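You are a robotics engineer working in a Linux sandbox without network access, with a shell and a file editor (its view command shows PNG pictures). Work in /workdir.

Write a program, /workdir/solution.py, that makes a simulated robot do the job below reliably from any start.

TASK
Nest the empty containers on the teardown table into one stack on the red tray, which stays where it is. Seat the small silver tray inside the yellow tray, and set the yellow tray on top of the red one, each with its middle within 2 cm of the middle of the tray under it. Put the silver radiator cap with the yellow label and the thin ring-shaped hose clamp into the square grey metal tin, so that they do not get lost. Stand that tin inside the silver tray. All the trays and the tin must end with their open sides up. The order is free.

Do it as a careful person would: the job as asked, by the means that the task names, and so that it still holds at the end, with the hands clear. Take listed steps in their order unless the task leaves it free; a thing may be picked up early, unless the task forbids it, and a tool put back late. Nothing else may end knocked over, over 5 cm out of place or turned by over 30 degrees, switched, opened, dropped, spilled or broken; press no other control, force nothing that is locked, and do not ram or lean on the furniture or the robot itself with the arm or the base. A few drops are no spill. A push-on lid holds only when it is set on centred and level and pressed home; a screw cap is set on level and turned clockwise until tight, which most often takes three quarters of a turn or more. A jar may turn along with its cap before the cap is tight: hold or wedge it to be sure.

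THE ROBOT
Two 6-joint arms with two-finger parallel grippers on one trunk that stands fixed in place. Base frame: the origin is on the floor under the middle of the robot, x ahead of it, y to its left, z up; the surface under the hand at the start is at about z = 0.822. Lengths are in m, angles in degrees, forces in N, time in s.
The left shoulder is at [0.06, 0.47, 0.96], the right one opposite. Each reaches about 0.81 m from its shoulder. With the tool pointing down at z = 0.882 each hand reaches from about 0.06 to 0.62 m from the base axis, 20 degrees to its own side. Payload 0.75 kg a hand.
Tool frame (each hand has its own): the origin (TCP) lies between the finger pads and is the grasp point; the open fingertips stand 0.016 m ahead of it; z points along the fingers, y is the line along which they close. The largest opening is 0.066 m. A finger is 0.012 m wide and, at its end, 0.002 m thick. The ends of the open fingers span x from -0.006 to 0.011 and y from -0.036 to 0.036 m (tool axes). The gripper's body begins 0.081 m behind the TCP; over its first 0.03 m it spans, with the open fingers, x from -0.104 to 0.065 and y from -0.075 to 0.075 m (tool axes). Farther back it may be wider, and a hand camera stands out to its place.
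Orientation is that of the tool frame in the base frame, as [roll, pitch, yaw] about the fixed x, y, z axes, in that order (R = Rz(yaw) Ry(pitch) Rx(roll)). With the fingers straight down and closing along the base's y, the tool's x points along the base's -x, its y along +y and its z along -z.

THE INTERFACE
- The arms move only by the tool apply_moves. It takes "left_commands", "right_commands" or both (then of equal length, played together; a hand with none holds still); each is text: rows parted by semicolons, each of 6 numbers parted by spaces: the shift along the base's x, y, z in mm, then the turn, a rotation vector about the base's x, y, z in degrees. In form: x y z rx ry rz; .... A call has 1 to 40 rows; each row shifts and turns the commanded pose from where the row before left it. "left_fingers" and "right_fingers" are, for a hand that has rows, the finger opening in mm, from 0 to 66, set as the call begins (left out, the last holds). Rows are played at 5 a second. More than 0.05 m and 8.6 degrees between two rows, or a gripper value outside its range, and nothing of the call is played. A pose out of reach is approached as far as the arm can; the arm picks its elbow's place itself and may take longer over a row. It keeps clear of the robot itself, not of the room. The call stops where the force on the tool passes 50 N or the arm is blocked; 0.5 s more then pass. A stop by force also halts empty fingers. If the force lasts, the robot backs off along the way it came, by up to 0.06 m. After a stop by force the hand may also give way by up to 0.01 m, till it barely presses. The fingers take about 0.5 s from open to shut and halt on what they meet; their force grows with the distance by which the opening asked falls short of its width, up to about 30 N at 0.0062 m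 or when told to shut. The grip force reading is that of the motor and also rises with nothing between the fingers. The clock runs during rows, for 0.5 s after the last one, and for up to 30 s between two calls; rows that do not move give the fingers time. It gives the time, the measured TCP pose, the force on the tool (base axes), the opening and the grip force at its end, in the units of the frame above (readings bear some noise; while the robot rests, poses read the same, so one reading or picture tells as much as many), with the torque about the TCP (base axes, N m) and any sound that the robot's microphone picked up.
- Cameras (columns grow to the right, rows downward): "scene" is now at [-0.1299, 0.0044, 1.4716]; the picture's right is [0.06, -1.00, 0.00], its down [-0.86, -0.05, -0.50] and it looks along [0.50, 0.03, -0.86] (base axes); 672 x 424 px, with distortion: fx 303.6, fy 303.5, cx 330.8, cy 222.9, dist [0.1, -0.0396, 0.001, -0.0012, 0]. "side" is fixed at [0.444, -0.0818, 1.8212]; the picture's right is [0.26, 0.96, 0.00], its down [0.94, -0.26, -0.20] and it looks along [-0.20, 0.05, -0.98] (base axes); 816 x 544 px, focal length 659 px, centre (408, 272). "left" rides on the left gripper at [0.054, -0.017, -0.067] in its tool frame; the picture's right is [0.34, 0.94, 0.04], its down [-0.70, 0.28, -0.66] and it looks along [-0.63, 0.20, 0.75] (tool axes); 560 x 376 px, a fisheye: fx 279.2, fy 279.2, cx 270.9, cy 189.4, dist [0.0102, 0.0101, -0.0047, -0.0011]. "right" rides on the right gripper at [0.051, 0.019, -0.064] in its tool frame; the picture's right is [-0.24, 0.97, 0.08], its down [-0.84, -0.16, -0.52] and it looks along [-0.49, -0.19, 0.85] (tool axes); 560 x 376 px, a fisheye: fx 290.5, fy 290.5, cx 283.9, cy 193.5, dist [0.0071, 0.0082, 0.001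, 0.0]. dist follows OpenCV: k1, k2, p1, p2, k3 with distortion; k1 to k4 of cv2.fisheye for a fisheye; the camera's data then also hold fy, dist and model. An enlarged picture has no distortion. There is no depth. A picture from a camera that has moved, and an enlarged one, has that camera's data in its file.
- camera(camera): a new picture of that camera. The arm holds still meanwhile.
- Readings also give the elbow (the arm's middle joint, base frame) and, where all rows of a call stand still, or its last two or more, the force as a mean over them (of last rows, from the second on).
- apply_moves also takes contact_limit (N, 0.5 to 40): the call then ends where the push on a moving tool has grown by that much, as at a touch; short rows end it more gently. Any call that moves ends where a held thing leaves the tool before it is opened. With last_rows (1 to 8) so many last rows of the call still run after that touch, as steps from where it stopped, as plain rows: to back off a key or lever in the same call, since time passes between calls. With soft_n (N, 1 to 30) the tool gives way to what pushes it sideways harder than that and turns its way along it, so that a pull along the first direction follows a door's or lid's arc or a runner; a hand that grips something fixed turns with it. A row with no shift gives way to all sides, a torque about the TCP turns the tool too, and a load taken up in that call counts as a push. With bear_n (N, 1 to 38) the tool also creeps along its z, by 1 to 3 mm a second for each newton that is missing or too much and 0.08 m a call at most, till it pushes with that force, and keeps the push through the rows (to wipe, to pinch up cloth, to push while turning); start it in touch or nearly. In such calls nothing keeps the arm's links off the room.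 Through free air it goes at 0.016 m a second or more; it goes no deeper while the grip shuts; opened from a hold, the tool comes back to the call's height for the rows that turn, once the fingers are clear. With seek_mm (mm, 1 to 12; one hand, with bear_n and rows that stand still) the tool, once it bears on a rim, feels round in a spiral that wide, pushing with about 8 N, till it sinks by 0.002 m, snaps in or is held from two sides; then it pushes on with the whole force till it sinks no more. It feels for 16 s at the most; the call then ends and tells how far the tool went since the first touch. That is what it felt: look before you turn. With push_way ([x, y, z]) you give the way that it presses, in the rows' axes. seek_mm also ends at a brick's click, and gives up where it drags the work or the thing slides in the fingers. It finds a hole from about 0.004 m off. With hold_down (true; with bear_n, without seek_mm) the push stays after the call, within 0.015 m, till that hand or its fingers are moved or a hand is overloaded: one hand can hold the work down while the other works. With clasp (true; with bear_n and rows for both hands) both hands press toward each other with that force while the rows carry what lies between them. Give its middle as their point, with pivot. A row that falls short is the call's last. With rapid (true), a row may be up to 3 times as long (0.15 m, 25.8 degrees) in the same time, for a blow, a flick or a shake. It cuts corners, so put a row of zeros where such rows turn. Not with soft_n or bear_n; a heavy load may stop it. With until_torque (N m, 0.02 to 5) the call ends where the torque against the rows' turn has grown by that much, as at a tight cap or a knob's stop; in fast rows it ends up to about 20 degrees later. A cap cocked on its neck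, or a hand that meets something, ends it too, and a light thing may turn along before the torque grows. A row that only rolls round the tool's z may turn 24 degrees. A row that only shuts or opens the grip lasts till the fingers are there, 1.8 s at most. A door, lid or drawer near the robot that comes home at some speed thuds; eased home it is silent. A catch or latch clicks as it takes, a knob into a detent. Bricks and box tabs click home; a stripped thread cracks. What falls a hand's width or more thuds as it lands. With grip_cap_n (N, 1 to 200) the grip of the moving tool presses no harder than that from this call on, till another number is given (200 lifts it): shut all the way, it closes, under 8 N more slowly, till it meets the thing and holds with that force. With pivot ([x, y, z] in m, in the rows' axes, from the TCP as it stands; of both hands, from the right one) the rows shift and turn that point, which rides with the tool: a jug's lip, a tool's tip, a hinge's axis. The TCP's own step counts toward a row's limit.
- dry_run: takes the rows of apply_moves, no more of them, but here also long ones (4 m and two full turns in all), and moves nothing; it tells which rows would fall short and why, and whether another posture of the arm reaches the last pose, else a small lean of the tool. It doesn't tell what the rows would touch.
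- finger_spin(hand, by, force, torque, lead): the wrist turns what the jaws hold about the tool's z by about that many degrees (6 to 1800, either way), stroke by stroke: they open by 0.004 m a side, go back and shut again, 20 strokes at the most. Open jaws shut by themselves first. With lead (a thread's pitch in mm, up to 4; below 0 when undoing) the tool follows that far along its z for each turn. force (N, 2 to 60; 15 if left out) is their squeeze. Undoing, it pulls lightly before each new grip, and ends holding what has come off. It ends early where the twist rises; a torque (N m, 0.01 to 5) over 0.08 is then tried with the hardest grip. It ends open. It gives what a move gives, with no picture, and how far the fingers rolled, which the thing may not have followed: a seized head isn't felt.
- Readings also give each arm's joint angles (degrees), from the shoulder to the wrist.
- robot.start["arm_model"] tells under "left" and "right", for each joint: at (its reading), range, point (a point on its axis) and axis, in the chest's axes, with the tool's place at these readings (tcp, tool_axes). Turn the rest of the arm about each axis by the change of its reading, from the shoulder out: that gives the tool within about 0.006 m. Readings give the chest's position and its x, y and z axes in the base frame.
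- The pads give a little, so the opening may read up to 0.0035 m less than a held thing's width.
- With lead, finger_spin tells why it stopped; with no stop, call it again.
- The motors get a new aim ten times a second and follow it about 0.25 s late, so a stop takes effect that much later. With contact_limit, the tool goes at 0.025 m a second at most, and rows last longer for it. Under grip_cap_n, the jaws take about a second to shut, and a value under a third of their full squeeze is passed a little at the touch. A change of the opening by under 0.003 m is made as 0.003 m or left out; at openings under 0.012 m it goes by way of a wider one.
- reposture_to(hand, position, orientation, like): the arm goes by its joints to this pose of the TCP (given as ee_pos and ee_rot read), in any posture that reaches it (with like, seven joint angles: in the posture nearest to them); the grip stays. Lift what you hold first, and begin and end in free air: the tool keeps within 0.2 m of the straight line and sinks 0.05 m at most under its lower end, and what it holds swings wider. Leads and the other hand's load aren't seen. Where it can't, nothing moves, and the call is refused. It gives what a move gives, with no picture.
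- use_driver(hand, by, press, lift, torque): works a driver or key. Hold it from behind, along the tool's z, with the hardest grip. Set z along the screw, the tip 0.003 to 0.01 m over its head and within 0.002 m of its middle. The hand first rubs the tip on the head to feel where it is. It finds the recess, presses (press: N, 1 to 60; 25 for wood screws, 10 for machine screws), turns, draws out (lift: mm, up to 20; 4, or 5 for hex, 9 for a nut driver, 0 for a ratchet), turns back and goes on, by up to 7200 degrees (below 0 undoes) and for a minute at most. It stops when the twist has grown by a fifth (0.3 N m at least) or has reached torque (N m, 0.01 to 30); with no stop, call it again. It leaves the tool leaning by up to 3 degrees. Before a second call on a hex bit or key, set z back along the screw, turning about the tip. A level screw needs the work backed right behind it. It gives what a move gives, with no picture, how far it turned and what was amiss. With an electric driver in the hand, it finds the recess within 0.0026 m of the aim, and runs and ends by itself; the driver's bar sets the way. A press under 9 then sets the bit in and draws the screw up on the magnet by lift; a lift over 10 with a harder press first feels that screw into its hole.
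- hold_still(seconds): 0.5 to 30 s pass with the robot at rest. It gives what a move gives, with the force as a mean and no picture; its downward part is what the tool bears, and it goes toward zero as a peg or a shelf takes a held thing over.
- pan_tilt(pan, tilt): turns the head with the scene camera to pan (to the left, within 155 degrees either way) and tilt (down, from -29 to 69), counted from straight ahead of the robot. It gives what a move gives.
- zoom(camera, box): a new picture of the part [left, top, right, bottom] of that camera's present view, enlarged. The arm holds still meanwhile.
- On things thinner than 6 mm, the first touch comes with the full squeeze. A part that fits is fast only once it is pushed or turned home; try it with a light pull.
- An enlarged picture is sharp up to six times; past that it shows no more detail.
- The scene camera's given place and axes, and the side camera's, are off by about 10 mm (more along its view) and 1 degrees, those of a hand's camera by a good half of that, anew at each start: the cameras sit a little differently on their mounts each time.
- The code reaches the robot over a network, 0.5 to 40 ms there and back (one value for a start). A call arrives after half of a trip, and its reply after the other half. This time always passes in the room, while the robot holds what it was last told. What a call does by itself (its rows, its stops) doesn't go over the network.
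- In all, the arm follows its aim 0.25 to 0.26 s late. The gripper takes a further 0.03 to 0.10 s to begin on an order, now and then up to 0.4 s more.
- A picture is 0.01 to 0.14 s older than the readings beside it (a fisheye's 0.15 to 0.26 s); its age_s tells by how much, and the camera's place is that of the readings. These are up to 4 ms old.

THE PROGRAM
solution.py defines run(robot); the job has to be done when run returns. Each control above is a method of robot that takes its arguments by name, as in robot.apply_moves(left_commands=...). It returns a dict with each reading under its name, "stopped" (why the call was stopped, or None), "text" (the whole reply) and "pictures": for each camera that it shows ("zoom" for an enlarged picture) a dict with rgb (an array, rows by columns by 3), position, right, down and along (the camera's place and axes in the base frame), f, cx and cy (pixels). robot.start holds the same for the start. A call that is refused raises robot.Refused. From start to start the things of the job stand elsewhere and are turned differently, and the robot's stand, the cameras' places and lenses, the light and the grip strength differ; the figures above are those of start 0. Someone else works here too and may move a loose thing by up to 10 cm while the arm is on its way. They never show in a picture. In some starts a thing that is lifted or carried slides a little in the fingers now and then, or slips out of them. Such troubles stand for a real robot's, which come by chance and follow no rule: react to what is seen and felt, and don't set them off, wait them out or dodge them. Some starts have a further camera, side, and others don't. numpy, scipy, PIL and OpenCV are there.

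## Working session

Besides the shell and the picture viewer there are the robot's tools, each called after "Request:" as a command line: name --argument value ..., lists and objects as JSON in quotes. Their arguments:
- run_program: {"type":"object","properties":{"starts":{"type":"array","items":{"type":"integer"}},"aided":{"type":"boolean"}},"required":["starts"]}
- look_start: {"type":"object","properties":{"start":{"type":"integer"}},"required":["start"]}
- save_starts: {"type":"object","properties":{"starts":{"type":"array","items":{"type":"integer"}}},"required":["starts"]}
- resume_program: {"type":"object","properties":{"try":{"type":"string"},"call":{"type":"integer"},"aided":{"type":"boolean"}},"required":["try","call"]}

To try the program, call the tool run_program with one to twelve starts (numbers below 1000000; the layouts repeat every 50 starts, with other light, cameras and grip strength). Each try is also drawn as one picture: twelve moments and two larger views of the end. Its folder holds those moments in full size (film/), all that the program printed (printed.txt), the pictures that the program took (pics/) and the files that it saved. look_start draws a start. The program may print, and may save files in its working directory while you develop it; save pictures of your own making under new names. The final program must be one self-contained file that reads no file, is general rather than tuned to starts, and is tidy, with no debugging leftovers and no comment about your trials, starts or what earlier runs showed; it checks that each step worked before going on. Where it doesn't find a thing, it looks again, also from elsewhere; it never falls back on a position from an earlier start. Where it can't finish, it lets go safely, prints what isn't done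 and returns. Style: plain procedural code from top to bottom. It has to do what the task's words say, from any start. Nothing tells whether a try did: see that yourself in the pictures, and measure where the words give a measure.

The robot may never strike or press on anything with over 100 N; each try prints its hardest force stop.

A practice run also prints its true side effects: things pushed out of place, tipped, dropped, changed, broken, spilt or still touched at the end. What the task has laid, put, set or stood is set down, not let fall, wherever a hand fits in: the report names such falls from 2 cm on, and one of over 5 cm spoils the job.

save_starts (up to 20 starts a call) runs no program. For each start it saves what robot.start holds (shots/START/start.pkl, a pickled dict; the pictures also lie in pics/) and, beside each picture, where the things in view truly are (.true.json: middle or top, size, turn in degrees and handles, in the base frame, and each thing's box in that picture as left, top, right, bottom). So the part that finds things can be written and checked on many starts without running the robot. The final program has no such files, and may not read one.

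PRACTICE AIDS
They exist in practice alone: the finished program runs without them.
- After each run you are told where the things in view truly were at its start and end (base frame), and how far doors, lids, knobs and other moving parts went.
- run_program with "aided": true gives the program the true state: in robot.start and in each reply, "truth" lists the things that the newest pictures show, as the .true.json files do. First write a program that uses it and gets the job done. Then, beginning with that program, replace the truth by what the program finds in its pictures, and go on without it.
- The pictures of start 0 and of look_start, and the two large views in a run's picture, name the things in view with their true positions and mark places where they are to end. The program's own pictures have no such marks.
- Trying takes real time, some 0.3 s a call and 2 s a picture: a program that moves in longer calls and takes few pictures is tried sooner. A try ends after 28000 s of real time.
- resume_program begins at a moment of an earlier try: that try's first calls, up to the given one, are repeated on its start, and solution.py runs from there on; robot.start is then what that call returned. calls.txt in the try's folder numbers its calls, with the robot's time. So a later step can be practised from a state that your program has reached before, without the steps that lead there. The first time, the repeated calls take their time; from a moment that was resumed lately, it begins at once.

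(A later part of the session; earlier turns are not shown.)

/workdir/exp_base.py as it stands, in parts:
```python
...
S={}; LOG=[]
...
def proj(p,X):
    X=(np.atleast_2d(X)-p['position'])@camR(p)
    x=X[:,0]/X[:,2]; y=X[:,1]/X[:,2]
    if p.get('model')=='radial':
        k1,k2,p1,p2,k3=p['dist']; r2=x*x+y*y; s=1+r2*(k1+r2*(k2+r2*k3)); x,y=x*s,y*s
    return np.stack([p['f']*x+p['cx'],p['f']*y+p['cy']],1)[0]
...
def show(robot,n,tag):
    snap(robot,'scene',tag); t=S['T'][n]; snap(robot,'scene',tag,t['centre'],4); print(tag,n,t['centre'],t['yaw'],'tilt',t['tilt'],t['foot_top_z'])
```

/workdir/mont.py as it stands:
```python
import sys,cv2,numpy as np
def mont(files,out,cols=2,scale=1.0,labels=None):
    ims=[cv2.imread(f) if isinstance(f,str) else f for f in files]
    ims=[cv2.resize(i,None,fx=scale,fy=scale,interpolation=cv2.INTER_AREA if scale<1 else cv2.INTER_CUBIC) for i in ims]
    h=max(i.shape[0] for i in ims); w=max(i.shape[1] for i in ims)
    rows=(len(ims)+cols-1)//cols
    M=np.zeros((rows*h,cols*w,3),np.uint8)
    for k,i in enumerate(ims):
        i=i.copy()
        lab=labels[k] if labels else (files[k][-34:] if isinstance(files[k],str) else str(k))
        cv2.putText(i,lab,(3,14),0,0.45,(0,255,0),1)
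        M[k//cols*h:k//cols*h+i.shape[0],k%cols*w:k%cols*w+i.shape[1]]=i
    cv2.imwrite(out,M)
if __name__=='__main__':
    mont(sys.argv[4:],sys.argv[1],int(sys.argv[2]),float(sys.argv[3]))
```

View /workdir/v/a.png

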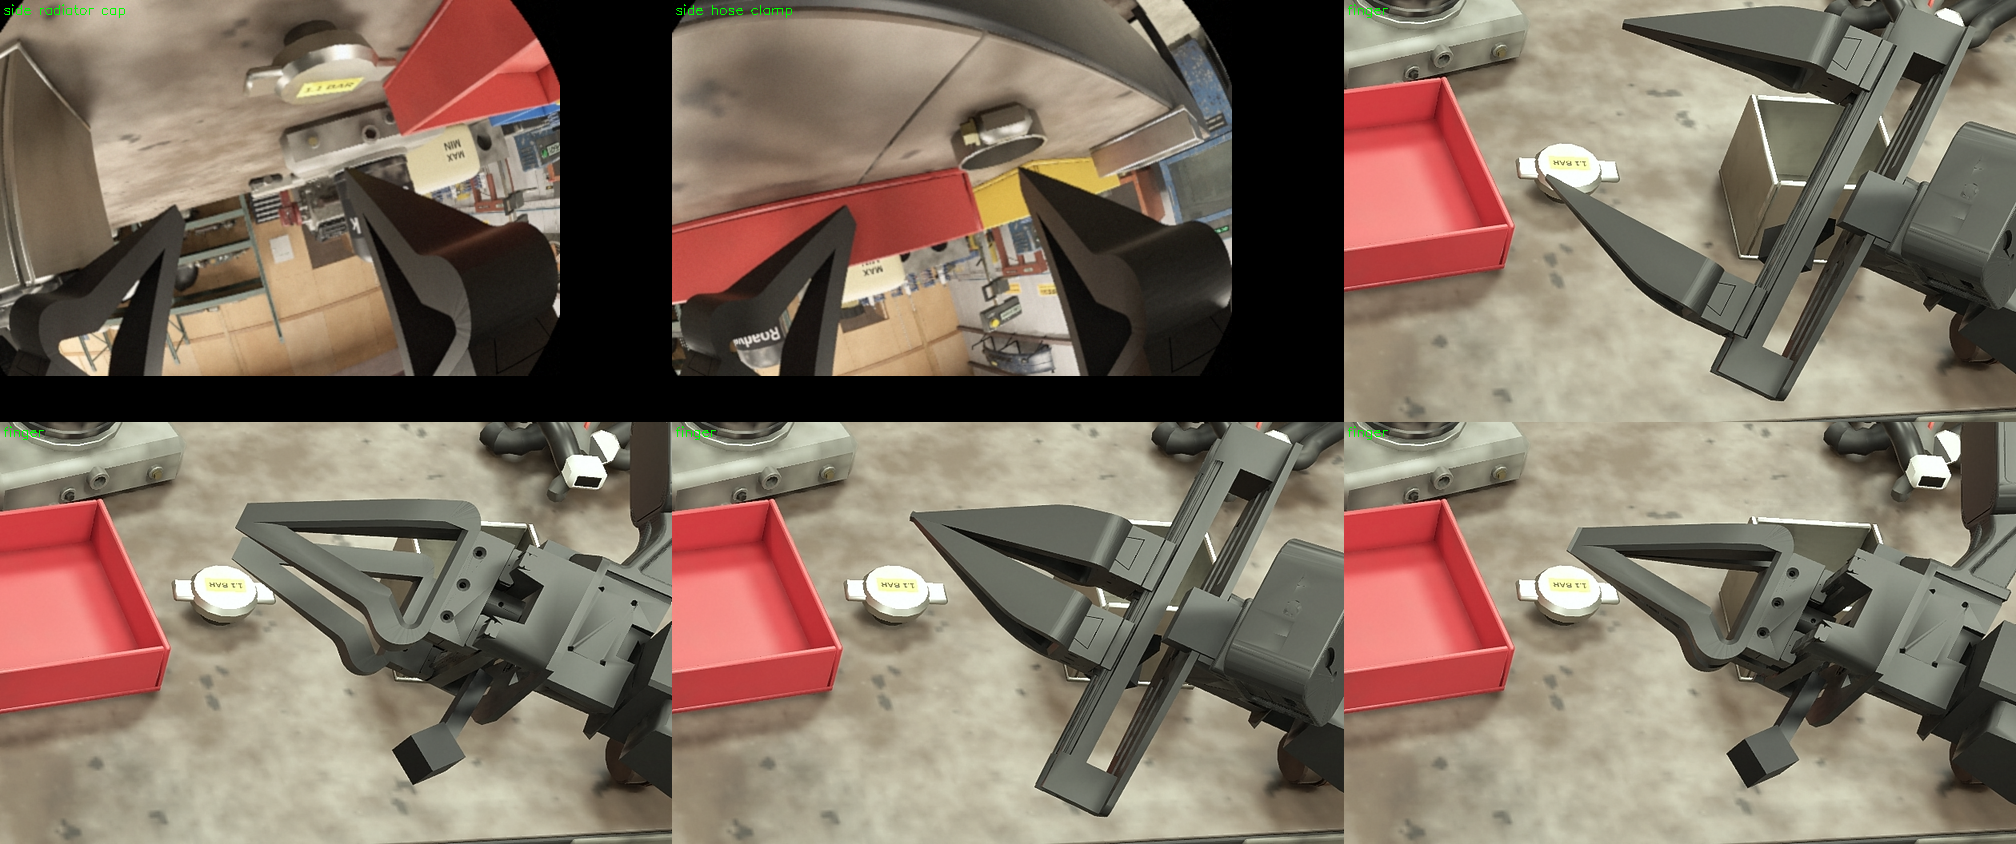

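```bash
cd /workdir && mkdir -p src && cat > src/a_geometry.py <<'E'
import cv2
import numpy as np
from scipy.spatial.transform import Rotation

MM = 0.001
DEG = np.pi / 180
inv = np.linalg.inv
norm = np.linalg.norm


# ---------------------------------------------------------------------------------------------
# Poses are 4 x 4 matrices; most helpers also take stacks of them.
# ---------------------------------------------------------------------------------------------

def frame(position=(0, 0, 0), turn=(0, 0, 0)):
    """The pose with this position and rotation vector."""
    position, turn = np.broadcast_arrays(np.asarray(position, float), np.asarray(turn, float))
    stack = position.shape[:-1]
    pose = np.tile(np.eye(4), stack + (1, 1))
    pose[..., :3, :3] = Rotation.from_rotvec(turn.reshape(-1, 3).copy()).as_matrix().reshape(stack + (3, 3))
    pose[..., :3, 3] = position
    return pose


def level(x, y, z, yaw):
    """An upright pose."""
    x, y, z, yaw = np.broadcast_arrays(x, y, z, yaw)
    return frame(np.stack([x, y, z], -1), np.stack([0 * yaw, 0 * yaw, yaw], -1))


def turned(pose, vectors):
    return vectors @ np.swapaxes(pose[..., :3, :3], -1, -2)


def placed(pose, points):
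    return turned(pose, points) + pose[..., None, :3, 3]


def raised(pose, height):
    return level(0, 0, height, 0) @ pose


def yaw_of(pose):
    return np.arctan2(pose[..., 1, 0], pose[..., 0, 0])


def tilt_of(pose):
    return np.arccos(np.clip(pose[..., 2, 2], -1, 1))


def nudged(pose, step):
    """The pose shifted by step[:3] and turned about its own origin by step[3:], in base axes."""
    step = np.asarray(step, float)
    result = frame(turn=step[..., 3:]) @ pose
    result[..., :3, 3] = pose[..., :3, 3] + step[..., :3]
    return result


def step_between(first, second):
    """The step that nudges the first pose into the second."""
    turn = Rotation.from_matrix(second[:3, :3] @ first[:3, :3].T).as_rotvec()
    return np.r_[second[:3, 3] - first[:3, 3], turn]


def spread(across, up, tilt, yaw):
    """Standard deviations of a step, from millimetres and degrees."""
    return np.array([across * MM, across * MM, up * MM, tilt * DEG, tilt * DEG, yaw * DEG])

E
cat > src/b_shapes.py <<'E'

# ---------------------------------------------------------------------------------------------
# Shapes. A thing's origin is the middle of its foot. Its "blocks" (lowest and highest corner)
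# fill its body. Its "edges" are short pieces, each of five vectors: middle, half of its run, the
# normals of the two faces that meet there, and the way to its brighter side where that is known.
# ---------------------------------------------------------------------------------------------

UP = np.array([0.0, 0.0, 1.0])
NONE = np.zeros(3)


def edge(start, end, faces, bright=NONE, piece=9 * MM):
    count = max(1, round(norm(end - start) / piece))
    half = (end - start) / (2 * count)
    return [[start + (2 * i + 1) * half, half, *faces, bright] for i in range(count)]


def rectangle(half_x, half_y, z):
    return np.array([[half_x, half_y, z], [-half_x, half_y, z], [-half_x, -half_y, z], [half_x, -half_y, z]])


def circle(radius, z):
    angle = np.arange(24) * 15 * DEG
    return np.stack([radius * np.cos(angle), radius * np.sin(angle), np.full(24, z)], 1)


def sides(loop):
    """Start, end and outward normal of each side of an anticlockwise loop."""
    ends = np.roll(loop, -1, 0)
    return [(a, b, np.cross(b - a, UP) / norm(b - a)) for a, b in zip(loop, ends)]


def brink(loop, flat, outward=1):
    """Edges between a flat face and its walls; they count only where they are in silhouette."""
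    return [e for a, b, out in sides(loop) for e in edge(a, b, (flat, outward * out))]


def border(loop, bright_inside=0):
    """Edges that show from anywhere above."""
    return [e for a, b, out in sides(loop) for e in edge(a, b, (UP, -UP), -bright_inside * out)]


def uprights(loop, height):
    walls = sides(loop)
    return [e for (a, _, out), (_, _, before) in zip(walls, walls[-1:] + walls)
            for e in edge(a, a + height * UP, (out, before))]


def container(length, width, height, wall, colour, bevel=0.5 * MM, inset=0.3 * MM):
    x, y = length / 2, width / 2
    foot = rectangle(x - inset, y - inset, inset)
    edges = brink(foot, -UP) + uprights(foot, height - 2 * inset)
    if colour == "metal":
        edges += border(rectangle(x - bevel, y - bevel, height), 1)
        edges += border(rectangle(x - wall + bevel, y - wall + bevel, height), -1)
    else:
        edges += brink(rectangle(x - inset, y - inset, height - inset), UP)
        edges += brink(rectangle(x - wall + inset, y - wall + inset, height - inset), UP, -1)
    blocks = [[[-x, -y, 0], [x, y, wall]],
              [[-x, -y, 0], [wall - x, y, height]], [[x - wall, -y, 0], [x, y, height]],
              [[-x, -y, 0], [x, wall - y, height]], [[-x, y - wall, 0], [x, y, height]]]
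    return {"size": np.array([length, width, height]), "wall": wall, "colour": colour,
            "edges": np.array(edges), "blocks": np.array(blocks)}


def radiator_cap(rt=20.2, zt=25.0, ze=21.0, xe=32.3, ye=7.3, lx=13.0, ly=6.1):
    edges = border(circle(rt * MM, zt * MM)) + border(rectangle(lx * MM, ly * MM, 25.5 * MM))
    ears = [e for a, b, _ in sides(rectangle(xe * MM, ye * MM, ze * MM)) for e in edge(a, b, (UP, -UP), piece=4.5 * MM)]
    edges += [e for e in ears if abs(e[0][0]) > 24 * MM]
    blocks = np.array([[[-33, -8, 17], [33, 8, 21]], [[-20, -11, 15], [20, 11, 24]],
                       [[-11, -20, 15], [11, 20, 24]], [[-12, -12, 0], [12, 12, 15]]]) * MM
    return {"size": np.array([66, 45, 26]) * MM, "edges": np.array(edges), "blocks": blocks}


def hose_clamp(ro=19.5, ri=18.2):
    edges = border(circle(ro * MM, 12 * MM), 1) + border(circle(ri * MM, 12 * MM), -1)
    edges += brink(circle(ro * MM, 0), -UP)
    blocks = np.array([[[19, -11, 1], [27, 11, 11]]]) * MM
    return {"size": np.array([47, 39, 12]) * MM, "edges": np.array(edges), "blocks": blocks}


SHAPES = {
    "red tray": container(0.2, 0.14, 0.04, 0.004, "red"),
    "yellow tray": container(0.2, 0.14, 0.04, 0.004, "yellow"),
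    "silver tray": container(0.13, 0.1, 0.028, 0.003, "metal"),
    "tin": container(0.08, 0.08, 0.07, 0.003, "metal"),
    "cap": radiator_cap(),
    "clamp": hose_clamp(),
}

FING = np.array([6, 6, 0, 2, 0.21, 0.33, 0.11, 0.42])


def finger_section(opening, back):
    """Corners of the +y finger this far back from its tip: inner +x, outer +x, outer -x, inner -x."""
    a = FING
    front, rear = a[0] * MM + a[4] * back, -a[1] * MM - a[5] * back
    inner, outer = opening / 2 + a[2] * MM + a[6] * back, opening / 2 + a[3] * MM + a[7] * min(back, 55 * MM)
    return np.array([[x, y, 16 * MM - back] for x, y in ((front, inner), (front, outer), (rear, outer), (rear, inner))])


def hand_blocks(opening):
    blocks = []
    for back in np.arange(0, 0.096, 0.008):
        corners = np.r_[finger_section(opening, back), finger_section(opening, back + 0.008)]
        if back > 0.05:
            corners[:, 0] = np.where(corners[:, 0] > 0, 0.031, corners[:, 0])
        for side in (corners, corners * [1, -1, 1]):
            blocks.append([side.min(0), side.max(0)])
    return np.array(blocks)

E
cat > src/c_vision.py <<'E'

# ---------------------------------------------------------------------------------------------
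# Pictures, and fitting shapes to them
# ---------------------------------------------------------------------------------------------

def make_view(picture):
    pose = frame(picture["position"])
    pose[:3, :3] = Rotation.from_matrix(np.transpose([picture[k] for k in ("right", "down", "along")])).as_matrix()
    smooth = cv2.GaussianBlur(picture["rgb"].astype(np.float32), (0, 0), 0.6)
    return {**picture, "pose": pose, "log": np.log(smooth + 20)}


def project(view, points):
    """The pixels at which points of the base frame show."""
    x, y, z = np.moveaxis((points - view["pose"][:3, 3]) @ view["pose"][:3, :3], -1, 0)
    if view.get("model") == "fisheye":
        radius = np.hypot(x, y) + 1e-9
        angle = np.arctan2(radius, z)
        scale = angle * np.polyval([*view["dist"][::-1], 1], np.minimum(angle, 1.3) ** 2) / radius
    else:
        scale = 1 / np.maximum(z, 1e-3)
        if view.get("model") == "radial":
            scale = scale * np.polyval([view["dist"][1], view["dist"][0], 1], (x * x + y * y) * scale ** 2)
    return np.stack([view["f"] * x * scale + view["cx"], view.get("fy", view["f"]) * y * scale + view["cy"]], -1)


def in_picture(view, pixels):
    height, width = view["rgb"].shape[:2]
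    inside = (pixels > 3).all(-1) & (pixels < [width - 4, height - 4]).all(-1)
    if view.get("model") == "fisheye":
        inside &= norm(pixels - [view["cx"], view["cy"]], axis=-1) < 1.05 * view["f"]
    return inside


def hidden(eye, points, bodies):
    """Which points the bodies (pose, blocks, margin) hide from the eye."""
    result = np.zeros(len(points), bool)
    for pose, blocks, margin in bodies:
        start = placed(inv(pose), points)[:, None]
        way = placed(inv(pose), eye[None]) - start + 1e-12
        low, high = (blocks[:, 0] - margin - start) / way, (blocks[:, 1] + margin - start) / way
        enter, leave = np.minimum(low, high).max(-1), np.maximum(low, high).min(-1)
        result |= ((leave > np.maximum(enter, 0)) & (leave < 1)).any(1)
    return result


def visible_edges(view, shape, pose, bodies=()):
    eye = view["pose"][:3, 3]
    edges = shape["edges"]
    to_eye = placed(inv(pose), eye[None]) - edges[:, 0]
    edges = edges[(to_eye * edges[:, 2]).sum(1) * (to_eye * edges[:, 3]).sum(1) < 0]
    middles = placed(pose, edges[:, 0])
    covered = hidden(eye, middles, [(pose, shape["blocks"], -0.8 * MM), *bodies])
    return edges[~covered & in_picture(view, project(view, middles))]


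def drawn_edges(view, edges, pose):
    """Middle, half run and normal (towards the bright side) of each edge, in pixels."""
    middle = project(view, placed(pose, edges[:, 0]))
    run = project(view, placed(pose, edges[:, 0] + edges[:, 1])) - middle
    normal = run[..., ::-1] * [1, -1] / (norm(run, axis=-1, keepdims=True) + 1e-9)
    bright = project(view, placed(pose, edges[:, 0] + MM * edges[:, 4])) - middle
    return middle, run, np.where((bright * normal).sum(-1, keepdims=True) < 0, -normal, normal)


def sample(image, pixels):
    flat = pixels.reshape(len(pixels), -1, 2).astype(np.float32)
    values = cv2.remap(image, flat, None, cv2.INTER_LINEAR, borderMode=cv2.BORDER_REPLICATE)
    return values.reshape(pixels.shape[:-1] + image.shape[2:])


def steps_across(view, edges, pose, reach):
    """Offsets and strengths (0 to 1) of the picture's steps within reach pixels across each edge."""
    middle, run, normal = drawn_edges(view, edges, pose)
    across = np.arange(-reach - 1, reach + 1.1, 0.5)
    along = np.linspace(-0.85, 0.85, 7)
    pixels = middle[:, None, None] + across[:, None, None] * normal[:, None, None] + along[:, None] * run[:, None, None]
    profile = sample(view["log"], pixels).mean(2)
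    slope = profile[:, 2:] - profile[:, :-2]
    slope = np.where(edges[:, 4].any(1)[:, None], np.maximum(slope.mean(2), 0), norm(slope, axis=2) / 3 ** 0.5)
    before, here, after = slope[:, :-2], slope[:, 1:-1], slope[:, 2:]
    peak = (here > before) & (here >= after)
    offsets = across[2:-2] + 0.25 * peak * (after - before) / np.maximum(2 * here - before - after, 1e-9)
    return middle, normal, offsets, peak * here ** 2 / (here ** 2 + 0.04 ** 2)


def refine(view, shape, pose, expected, doubt, bodies=(), slacks=(4, 2, 1, 0.7)):
    """Draws the pose onto the picture's edges, held to the expected pose within the doubt.

    Returns the pose, how well its edges match (0 to 1) and what the picture tells about the pose
    (an inverse covariance)."""
    for slack in slacks:
        edges = visible_edges(view, shape, pose, bodies)
        if len(edges) < 8:
            return pose, 0.0, np.zeros((6, 6))
        middle, normal, offsets, strength = steps_across(view, edges, pose, 3 * slack + 1)
        for _ in range(4):
            trials = nudged(pose, np.r_[np.zeros((1, 6)), 1e-5 * np.eye(6)])
            moved = ((project(view, placed(trials, edges[:, 0])) - middle) * normal).sum(-1)
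            slopes = (moved[1:] - moved[0]).T / 1e-5
            misses = offsets - moved[0][:, None]
            pull = strength * np.exp(-0.5 * (misses / slack) ** 2)
            miss = np.take_along_axis(misses, pull.argmax(1)[:, None], 1)[:, 0]
            weight = pull.max(1)
            information = slopes.T @ (weight[:, None] * slopes)
            gradient = slopes.T @ (weight * miss) - step_between(expected, pose) / doubt ** 2
            pose = nudged(pose, np.linalg.solve(information + np.diag(doubt ** -2), gradient))
    return pose, weight.mean(), information


def edge_maps(view, slack):
    """Nearness (0 to 1) to a step that brightens in each of 16 directions, then in either sense."""
    if "steps" not in view:
        dx, dy = (cv2.Sobel(view["log"], cv2.CV_32F, *order, scale=1 / 8) for order in ((1, 0), (0, 1)))
        channel = (dx * dx + dy * dy).argmax(2)[..., None]
        dx, dy = (np.take_along_axis(d, channel, 2)[..., 0] for d in (dx, dy))
        slope, angle = cv2.cartToPolar(dx, dy)
        strength = slope ** 2 / (slope ** 2 + 0.06 ** 2)
        view["steps"] = [cv2.blur(strength * np.maximum(np.cos(angle - np.float32(k * np.pi / 8)), 0) ** 6, (3, 3))
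                         for k in range(16)]
    if ("maps", slack) not in view:
        disc = cv2.getStructuringElement(cv2.MORPH_ELLIPSE, (2 * slack + 1, 2 * slack + 1))
        maps = np.array([cv2.GaussianBlur(cv2.dilate(s, disc), (0, 0), 0.6 * slack) for s in view["steps"]])
        maps[:, [0, -1]] = maps[:, :, [0, -1]] = 0
        view["maps", slack] = np.r_[maps, np.maximum(maps, np.roll(maps, 8, 0))]
    return view["maps", slack]


def rough_match(view, edges, pose, trials, slack):
    """How well the edges match at each of the trial poses, which are turned much like the pose."""
    maps = edge_maps(view, slack)
    normal = drawn_edges(view, edges, pose)[2]
    layer = np.round(np.arctan2(normal[:, 1], normal[:, 0]) * 8 / np.pi).astype(int) % 16 + 16 * ~edges[:, 4].any(1)
    pixels = np.round(project(view, placed(trials, edges[:, 0]))).astype(int)
    columns, rows = pixels[..., 0].clip(0, maps.shape[2] - 1), pixels[..., 1].clip(0, maps.shape[1] - 1)
    return maps[layer, rows, columns].mean(-1)


def track(view, shape, expected, doubt, bodies=()):
    """The best fit of the shape within about twice the doubt of the expected pose, as refine gives it."""
    edges = visible_edges(view, shape, expected, bodies)
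    if len(edges) < 8:
        return expected, 0.0, np.zeros((6, 6))
    random = np.random.default_rng(0)
    steps = random.normal(size=(4000, 6))
    for slack, jitter in ((5, 0.25), (3, 0.1), (2, 0.04), (2, 0)):
        merit = rough_match(view, edges, expected, nudged(expected, steps * doubt), slack) - 0.003 * (steps ** 2).sum(1)
        best = steps[np.argsort(-merit)[:100]]
        steps = np.repeat(best, 15, 0) + jitter * random.normal(size=(1500, 6))
    starts = [expected, *nudged(expected, best[:60:15] * doubt)]
    return max((refine(view, shape, start, expected, doubt, bodies) for start in starts), key=lambda fit: fit[1])

E
cat > dev.py <<'E'
import glob,pickle,sys,time
for f in sorted(glob.glob('/workdir/src/*.py')): exec(compile(open(f).read(),f,'exec'))
from mont import mont
np.set_printoptions(precision=1,suppress=True,linewidth=200,floatmode='fixed')
NM={'parts tray':'red tray','sorting tray':'yellow tray','bolt tray':'silver tray','screw tin':'tin','radiator cap':'cap','hose clamp':'clamp'}
MN={v:k for k,v in NM.items()}
def tpose(t):
    P=level(t['centre'][0],t['centre'][1],t['foot_top_z'][0],t['yaw']*DEG)
    if t['tilt']: P[2,3]=t['centre'][2]-t['size'][2]/2
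    return P@frame([-0.004,0,0]) if t['name']=='hose clamp' else P
def draw(view,shape,pose,bodies=(),col=(0,255,0),im=None):
    if im is None: im=view['rgb'][...,::-1].copy()
    e=visible_edges(view,shape,pose,bodies)
    if len(e):
        m,r,n=drawn_edges(view,e,pose)
        for a,b in zip(m-0.5*r,m+0.5*r): cv2.line(im,tuple((a*16).astype(int)),tuple((b*16).astype(int)),col,1,cv2.LINE_AA,4)
    return im
def spose(S,h):
    P=frame(S[h+'_ee_pos']); P[:3,:3]=Rotation.from_euler('xyz',S[h+'_ee_rot'],degrees=True).as_matrix(); return P
U=np.r_[[1/MM]*3,[1/DEG]*3]
E
cat > t1.py <<'E'
from dev import *
ims=[];lab=[]
for f in sorted(glob.glob('runs/005*/log.pkl'))[:5]:
    for l in pickle.load(open(f,'rb'))['LOG']:
        if l['tag'].startswith('zoom'):
            n=l['tag'][5:]; v=make_view(l['pic']); P=tpose(l['T'][n]); sh=SHAPES[NM[n]]; t=time.time()
            Q,m,H=track(v,sh,P,spread(15,15,1.5,3))
            C=np.sqrt(np.diag(inv(H+np.eye(6))))
            print(f[9:16],NM[n].ljust(12),step_between(P,Q)*U,'%.2f'%m,C*U,'%.2fs'%(time.time()-t))
            ims.append(draw(v,sh,Q)); lab.append(f[9:16])
mont(ims[:6],'v/a.png',3,1,lab)
E
python3 t1.py
```

```text
start1/ red tray     [12.4 -7.2 -8.1  0.1 -1.6  0.3] 0.70 [0.5 0.1 0.5 0.1 0.1 0.1] 0.42s
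start1/ yellow tray  [ 3.9 -6.9  3.7  0.4 -2.1  0.2] 0.59 [0.6 0.2 0.6 0.2 0.1 0.1] 0.27s
start1/ silver tray  [ 9.0 -6.7 -3.5  0.1 -0.5 -0.5] 0.70 [0.5 0.1 0.7 0.3 0.2 0.1] 0.27s
start1/ tin          [ 11.2 -10.3  -1.7  -0.3  -0.3  -0.2] 0.73 [1.1 0.5 1.0 0.1 0.2 0.1] 0.28s
start1/ cap          [ 8.0 -8.1 -4.0  0.4 -0.6 -1.2] 0.73 [3.0 2.0 4.2 0.9 0.8 0.8] 0.21s
start1/ clamp        [-1.1 -4.7 10.4 -0.3 -1.0  0.0] 0.93 [ 2.1  0.5  2.9  1.3  0.8 57.2] 0.22s
start11 red tray     [-18.2  13.8 -14.5  -0.2  -1.2  -0.0] 0.66 [0.5 0.2 0.6 0.1 0.1 0.1] 0.29s
start11 yellow tray  [ -9.8  16.1 -20.9   0.3  -2.1  -0.4] 0.63 [0.6 0.3 0.7 0.1 0.2 0.1] 0.26s
start11 silver tray  [-18.0  13.2 -12.0   0.3   1.1  -0.4] 0.70 [0.5 0.2 0.7 0.2 0.2 0.1] 0.29s
start11 tin          [-14.0  11.6 -19.3   1.1   0.9   0.3] 0.66 [0.7 0.4 0.9 0.2 0.2 0.2] 0.25s
start11 cap          [-11.7  10.3 -22.9   0.4   0.5   2.0] 0.70 [4.3 3.3 5.6 0.8 0.9 0.8] 0.21s
start11 clamp        [-22.5  13.6  -2.9   0.3   0.0   0.0] 0.95 [ 1.6  0.2  2.7  0.9  0.8 57.3] 0.23s
start14 red tray     [ 19.1  -0.3 -21.3   0.5  -1.9   0.2] 0.75 [0.5 0.1 0.6 0.1 0.1 0.1] 0.28s
start14 yellow tray  [ 23.2   0.8 -24.5  -0.4  -2.7  -0.4] 0.59 [0.6 0.3 0.6 0.1 0.2 0.1] 0.27s
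start14 silver tray  [ 14.9  -0.1 -18.4  -0.2  -0.6  -0.4] 0.70 [0.6 0.3 0.8 0.2 0.2 0.1] 0.28s
start14 tin          [ 14.7  -4.4 -12.1  -0.6  -0.0  -0.5] 0.73 [0.9 0.5 0.9 0.2 0.2 0.2] 0.26s
start14 cap          [ 12.6  -2.6 -11.6  -0.3  -0.1  -1.8] 0.75 [5.3 1.9 5.5 0.8 0.9 0.8] 0.21s
start14 clamp        [ 4.3  1.1 -0.5 -0.4 -0.8 -0.0] 0.93 [ 2.4  1.0  3.2  1.1  0.9 57.3] 0.22s
start2/ red tray     [ 16.2  -5.6 -11.4  -0.7  -0.7   1.4] 0.75 [0.7 0.2 0.7 0.2 0.1 0.2] 0.24s
start2/ yellow tray  [ 3.9 -5.0 -5.2 -0.3  0.0  1.3] 0.79 [0.7 0.2 0.7 0.1 0.2 0.1] 0.26s
start2/ silver tray  [  6.2  -4.5 -11.1   0.0   0.0   0.7] 0.71 [0.8 0.5 1.1 0.2 0.2 0.1] 0.28s
start2/ tin          [14.6 -5.7 -2.2  0.0  0.5  1.0] 0.65 [1.1 0.5 1.0 0.2 0.2 0.2] 0.25s
start2/ cap          [13.7 -9.5 -3.5 -0.1  0.1  2.4] 0.73 [4.2 2.4 5.5 1.0 1.0 0.9] 0.22s
start2/ clamp        [ 1.7 -8.2  5.9 -0.3 -0.6 -0.0] 0.94 [ 2.8  0.2  3.7  1.2  1.0 57.3] 0.21s
start3/ red tray     [ -2.5 -17.5 -12.7  -1.0  -0.5  -0.7] 0.76 [0.5 0.2 0.6 0.1 0.2 0.1] 0.27s
start3/ yellow tray  [  2.6 -12.0 -13.6  -0.3  -1.8  -0.8] 0.71 [0.7 0.2 0.7 0.1 0.2 0.1] 0.34s
start3/ silver tray  [ -5.9 -11.0  -4.1   0.1   0.5  -0.4] 0.72 [0.6 0.3 0.8 0.2 0.2 0.1] 0.26s
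start3/ tin          [ -5.1 -18.4 -10.9   0.1   0.2  -0.8] 0.59 [0.9 0.6 1.0 0.2 0.2 0.3] 0.23s
start3/ cap          [ -9.9 -15.3  -8.2   0.0   0.1  -1.6] 0.71 [3.9 3.2 5.4 0.9 0.9 0.7] 0.20s
start3/ clamp        [-17.4 -10.9   8.0  -0.0  -0.1   0.0] 0.96 [ 2.2  0.5  3.2  0.9  0.8 57.3] 0.20s
```

View /workdir/v/a.png

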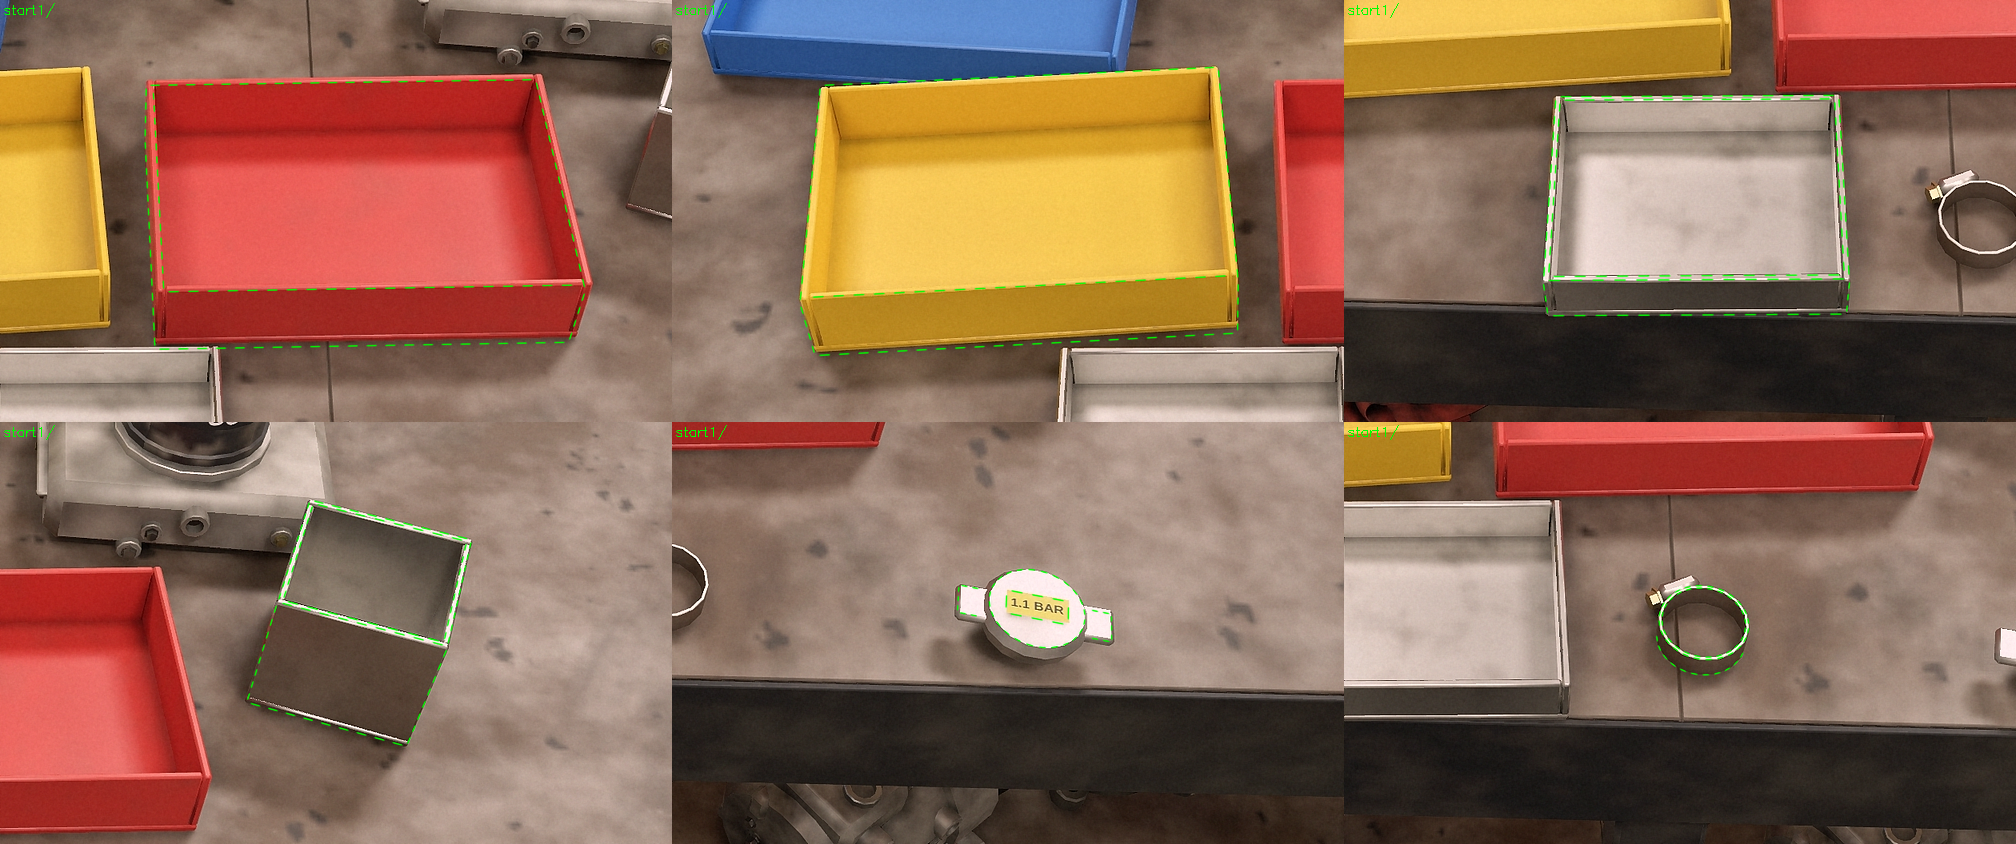

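```bash
cd /workdir && python3 - <<'E'
from dev import *
L={l['tag']:l for l in pickle.load(open('runs/005_start1/log.pkl','rb'))['LOG']}
def crop(tag,x,y): return cv2.resize(L[tag]['pic']['rgb'][y:y+80,x:x+80,::-1],None,fx=5,fy=5,interpolation=cv2.INTER_NEAREST)
a=cv2.imread('runs/003_start0/pics/013_zoom.png')
ims=[crop('zoom parts tray',135,272),crop('zoom parts tray',520,272),crop('zoom sorting tray',490,50),cv2.resize(a[464:544,690:770],None,fx=5,fy=5,interpolation=0),
crop('zoom bolt tray',190,250),crop('zoom bolt tray',440,80),crop('zoom screw tin',380,200),crop('zoom hose clamp',295,145)]
mont(ims,'v/a.png',4,1)
E
```

```text
(no output)
```

View /workdir/v/a.png

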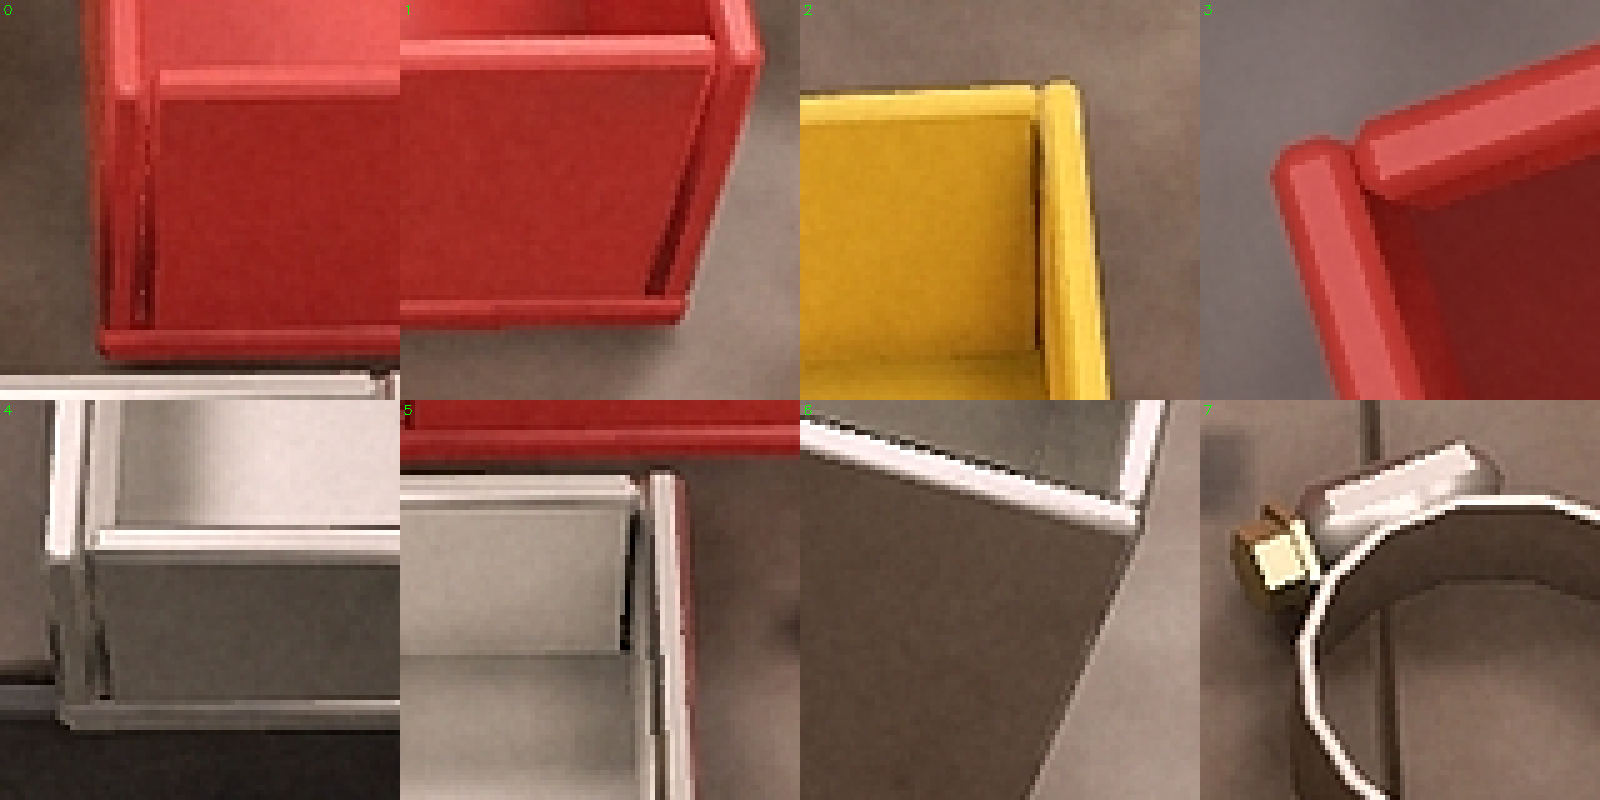

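```bash
cd /workdir && python3 - <<'E'
import re
s=open('src/b_shapes.py').read()
a=s.index('# Shapes.'); b=s.index('FING = ')
new='''# Shapes. A thing's origin is the middle of its foot. Its "blocks" (lowest and highest corner)
# fill its body. Its "edges" are short pieces, each of six vectors: the middle, half of the run,
# the normals of the two faces that meet there, a way across the edge, and the mix of red, green
# and blue that grows along that way (all zero where any change counts).
# ---------------------------------------------------------------------------------------------

UP = np.array([0.0, 0.0, 1.0])
ANY = np.zeros(3)
BRIGHT = np.ones(3) / 3
RED = np.array([0.5, -0.5, 0.0])
YELLOW = np.array([0.0, 0.6, -0.6])


def edge(start, end, faces, way, mix, piece=9 * MM):
    count = max(1, round(norm(end - start) / piece))
    half = (end - start) / (2 * count)
    return [[start + (2 * i + 1) * half, half, *faces, way, mix] for i in range(count)]


def rectangle(half_x, half_y, z):
    return np.array([[half_x, half_y, z], [-half_x, half_y, z], [-half_x, -half_y, z], [half_x, -half_y, z]])


def circle(radius, z):
    angle = np.arange(24) * 15 * DEG
    return np.stack([radius * np.cos(angle), radius * np.sin(angle), np.full(24, z)], 1)


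def sides(loop):
    """Start, end and outward normal of each side of an anticlockwise loop."""
    return [(a, b, np.cross(b - a, UP) / norm(b - a)) for a, b in zip(loop, np.roll(loop, -1, 0))]


def brink(loop, flat, mix):
    """Edges between a flat face and its walls; they count only where they are in silhouette."""
    return [e for a, b, out in sides(loop) for e in edge(a, b, (flat, out), -flat - out, mix)]


def uprights(loop, height, mix):
    walls = sides(loop)
    return [e for (a, _, out), (_, _, before) in zip(walls, walls[-1:] + walls)
            for e in edge(a, a + height * UP, (out, before), -out - before, mix)]


def border(loop, mix, piece=9 * MM):
    """Edges round a patch that has more of the mix; they show from anywhere above."""
    return [e for a, b, out in sides(loop) for e in edge(a, b, (UP, -UP), -out, mix, piece)]


def container(length, width, height, wall, colour=None, inset=0.4 * MM, bevel=0.6 * MM, drop=0.3 * MM):
    """An open box: a coloured one shows by its outline, a metal one mainly by its shining rim."""
    x, y = length / 2, width / 2
    foot = rectangle(x - inset, y - inset, inset)
    if colour is None:
        colour = ANY
        edges = border(rectangle(x - bevel, y - bevel, height - drop), BRIGHT)
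        edges += border(rectangle(x - wall + bevel, y - wall + bevel, height - drop), -BRIGHT)
    else:
        edges = brink(rectangle(x - inset, y - inset, height - inset), UP, colour)
    edges += brink(foot, -UP, colour) + uprights(foot, height - 2 * inset, colour)
    blocks = [[[-x, -y, 0], [x, y, wall]],
              [[-x, -y, 0], [wall - x, y, height]], [[x - wall, -y, 0], [x, y, height]],
              [[-x, -y, 0], [x, wall - y, height]], [[-x, y - wall, 0], [x, y, height]]]
    return {"size": np.array([length, width, height]), "wall": wall,
            "edges": np.array(edges), "blocks": np.array(blocks)}


def radiator_cap(rt=20.2, zt=25.0, ze=21.0, xe=32.3, ye=7.3, lx=13.0, ly=6.1, rb=22.3, zb=15.0):
    edges = border(circle(rt * MM, zt * MM), ANY) + border(rectangle(lx * MM, ly * MM, 25.5 * MM), 2 * YELLOW, 4 * MM)
    edges += brink(circle(rb * MM, zb * MM), -UP, ANY)
    edges += [e for e in border(rectangle(xe * MM, ye * MM, ze * MM), ANY, 4.5 * MM) if abs(e[0][0]) > 24 * MM]
    blocks = np.array([[[-33, -8, 17], [33, 8, 21]], [[-20, -11, 15], [20, 11, 24]],
                       [[-11, -20, 15], [11, 20, 24]], [[-12, -12, 0], [12, 12, 15]]]) * MM
    return {"size": np.array([66, 45, 26]) * MM, "edges": np.array(edges), "blocks": blocks}


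def hose_clamp(ro=19.5, ri=18.2, zt=12.0, zb=0.0):
    edges = border(circle(ro * MM, zt * MM), BRIGHT) + border(circle(ri * MM, zt * MM), -BRIGHT)
    edges += brink(circle(ro * MM, zb * MM), -UP, ANY)
    blocks = np.array([[[19, -11, 1], [27, 11, 11]]]) * MM
    return {"size": np.array([47, 39, 12]) * MM, "edges": np.array(edges), "blocks": blocks}


SHAPES = {
    "red tray": container(0.2, 0.14, 0.04, 0.004, RED),
    "yellow tray": container(0.2, 0.14, 0.04, 0.004, YELLOW),
    "silver tray": container(0.13, 0.1, 0.028, 0.003),
    "tin": container(0.08, 0.08, 0.07, 0.003),
    "cap": radiator_cap(),
    "clamp": hose_clamp(),
}

'''
open('src/b_shapes.py','w').write(s[:a]+new+s[b:])
s=open('src/c_vision.py').read()
s=s.replace('''    return {**picture, "pose": pose, "log": np.log(smooth + 20)}''','''    return {**picture, "pose": pose, "smooth": smooth, "maps": {}}''')
s=s.replace('''    """Middle, half run and normal (towards the bright side) of each edge, in pixels."""''','''    """Middle, half run and way across of each edge, in pixels."""''')
s=s.replace('''    bright = project(view, placed(pose, edges[:, 0] + MM * edges[:, 4])) - middle
    return middle, run, np.where((bright * normal)''','''    way = project(view, placed(pose, edges[:, 0] + MM * edges[:, 4])) - middle
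    return middle, run, np.where((way * normal)''')
a=s.index('    profile = sample(view["log"]'); b=s.index('def refine')
s=s[:a]+'''    profile = sample(view["smooth"], pixels).mean(2)
    slope = (profile[:, 2:] - profile[:, :-2]) / (profile.mean((1, 2), keepdims=True) + 20)
    mix = edges[:, None, 5]
    slope = np.where(mix.any(2), np.maximum((slope * mix).sum(2), 0), norm(slope, axis=2) / 3 ** 0.5)
    before, here, after = slope[:, :-2], slope[:, 1:-1], slope[:, 2:]
    peak = (here > before) & (here >= after)
    offsets = across[2:-2] + 0.25 * peak * (after - before) / np.maximum(2 * here - before - after, 1e-9)
    faint = np.maximum(0.035, 0.3 * here.max(1, keepdims=True))
    return middle, normal, offsets, peak * here ** 2 / (here ** 2 + faint ** 2)


'''+s[b:]
a=s.index('def edge_maps'); b=s.index('def track')
s=s[:a]+'''def step_maps(view, mix, slack):
    """Nearness (0 to 1) to a step in the mix, one map for each of 16 directions."""
    if (mix, slack) not in view["maps"]:
        image = view["smooth"] @ np.float32(mix if any(mix) else BRIGHT)
        light = cv2.blur(view["smooth"].mean(2), (9, 9)) + 20
        slope, angle = cv2.cartToPolar(*(cv2.Sobel(image, -1, *order) / (8 * light) for order in ((1, 0), (0, 1))))
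        strength = slope ** 2 / (slope ** 2 + 0.05 ** 2)
        disc = cv2.getStructuringElement(cv2.MORPH_ELLIPSE, (2 * slack + 1, 2 * slack + 1))
        maps = [strength * np.maximum(np.cos(angle - np.float32(k * np.pi / 8)), 0) ** 6 for k in range(16)]
        maps = np.array([cv2.GaussianBlur(cv2.dilate(cv2.blur(m, (3, 3)), disc), (0, 0), 0.6 * slack) for m in maps])
        maps[:, [0, -1]] = maps[:, :, [0, -1]] = 0
        view["maps"][mix, slack] = maps if any(mix) else np.maximum(maps, np.roll(maps, 8, 0))
    return view["maps"][mix, slack]


def rough_match(view, edges, pose, trials, slack):
    """How well the edges match at each of the trial poses, which are turned much like the pose."""
    normal = drawn_edges(view, edges, pose)[2]
    direction = np.round(np.arctan2(normal[:, 1], normal[:, 0]) * 8 / np.pi).astype(int) % 16
    pixels = np.round(project(view, placed(trials, edges[:, 0]))).astype(int)
    height, width = view["rgb"].shape[:2]
    columns, rows = pixels[..., 0].clip(0, width - 1), pixels[..., 1].clip(0, height - 1)
    total = 0
    for mix in np.unique(edges[:, 5], axis=0):
        these = (edges[:, 5] == mix).all(1)
        total += step_maps(view, tuple(mix), slack)[direction[these], rows[:, these], columns[:, these]].sum(1)
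    return total / len(edges)


'''+s[b:]
open('src/c_vision.py','w').write(s)
E
cat > t2.py <<'E'
from dev import *
from scipy.optimize import least_squares
# true scene camera from bearings, then per-object depth error
R={n:[] for n in SHAPES}; FITS=[]
for f in sorted(glob.glob('runs/005*/log.pkl')):
    F=[]
    for l in pickle.load(open(f,'rb'))['LOG']:
        if l['tag'].startswith('zoom'):
            n=NM[l['tag'][5:]]; v=make_view(l['pic']); P=tpose(l['T'][MN[n]])
            Q,m,H=track(v,SHAPES[n],P,spread(15,15,1.5,3)); Q,m,H=refine(v,SHAPES[n],Q,Q,spread(50,50,3,3),slacks=(1,.7,.7)); v['maps']={}; F.append((n,v,P,Q,m))
    C=F[0][1]['pose']
    def res(x):
        r=[]
        for n,v,P,Q,m in F:
            top=np.array([[0,0,SHAPES[n]['size'][2]*0.7]])
            a=placed(inv(nudged(C,x))@P,top)[0]; b=placed(inv(C)@Q,top)[0]
            r+=list((a/norm(a)-b/norm(b))/0.0005)
        return np.r_[r,x/spread(10,10,1,1)]
    o=least_squares(res,np.zeros(6)); print(f[9:16],o.x*U,'rms',np.sqrt(np.mean(o.fun**2)).round(2))
    for n,v,P,Q,m in F:
        Ct=nudged(C,o.x); Q2=Ct@inv(C)@Q; ray=P[:3,3]-Ct[:3,3]; ray/=norm(ray); e=step_between(P,Q2)
        R[n].append(np.r_[e[:3]@ray/MM,e[3:]/DEG,m*100]); FITS.append((n,{**v,'pose':Ct},P))
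for n in R: print(n.ljust(12),np.mean(R[n],0),np.std(R[n],0),np.array(R[n])[:,0])
pickle.dump(FITS,open('fits_scene.pkl','wb'))
E
python3 t2.py
```

```text
start1/ [5.2 2.1 7.1 0.2 0.9 0.2] rms 0.49
start11 [ 9.9 -4.6  7.1 -0.6 -0.6 -0.2] rms 0.61
start14 [ 0.7 -2.2 20.9  0.3  1.1  0.1] rms 0.92
start2/ [-7.2  9.8  0.9  0.6 -0.1 -1.0] rms 0.61
start3/ [11.0  8.6  2.2 -0.1  0.1  0.7] rms 0.69
start4/ [-1.0  5.0  6.4  0.5 -0.0 -0.7] rms 0.53
start5/ [-8.1 -3.6  8.6 -0.4 -0.5 -0.6] rms 0.38
start8/ [ 4.4  6.2  1.8  0.5 -0.3  0.3] rms 0.32
red tray     [-2.4  0.1  0.8  0.2 88.0] [0.8 0.3 0.2 0.2 1.1] [-3.3 -2.7 -1.0 -1.4 -1.9 -3.5 -2.4 -2.8]
yellow tray  [-0.8  0.3  1.3  0.5 83.1] [2.0 0.2 1.2 0.2 9.4] [-3.1 -1.0  2.0 -0.1  0.6 -2.6  1.2 -3.6]
silver tray  [ 5.1  0.5  0.4 -0.1 61.8] [2.2 0.5 0.2 0.4 3.1] [4.5 0.1 6.1 6.7 8.0 5.1 5.4 4.6]
tin          [11.6  0.2 -0.0  0.2 58.2] [3.4 0.3 0.6 0.3 3.8] [16.8 11.1  4.0 10.2 12.8 11.7 11.7 14.0]
cap          [ 8.5  0.1  0.1 -0.1 62.3] [1.7 0.4 0.4 1.1 4.2] [ 9.7  8.4  8.0  9.7  6.3  6.1  8.5 11.5]
clamp        [-12.1  -0.0  -0.2  -0.2  87.6] [1.3 0.2 0.3 0.6 1.1] [-12.1 -11.1 -13.2  -9.4 -13.6 -13.2 -11.5 -12.3]
```

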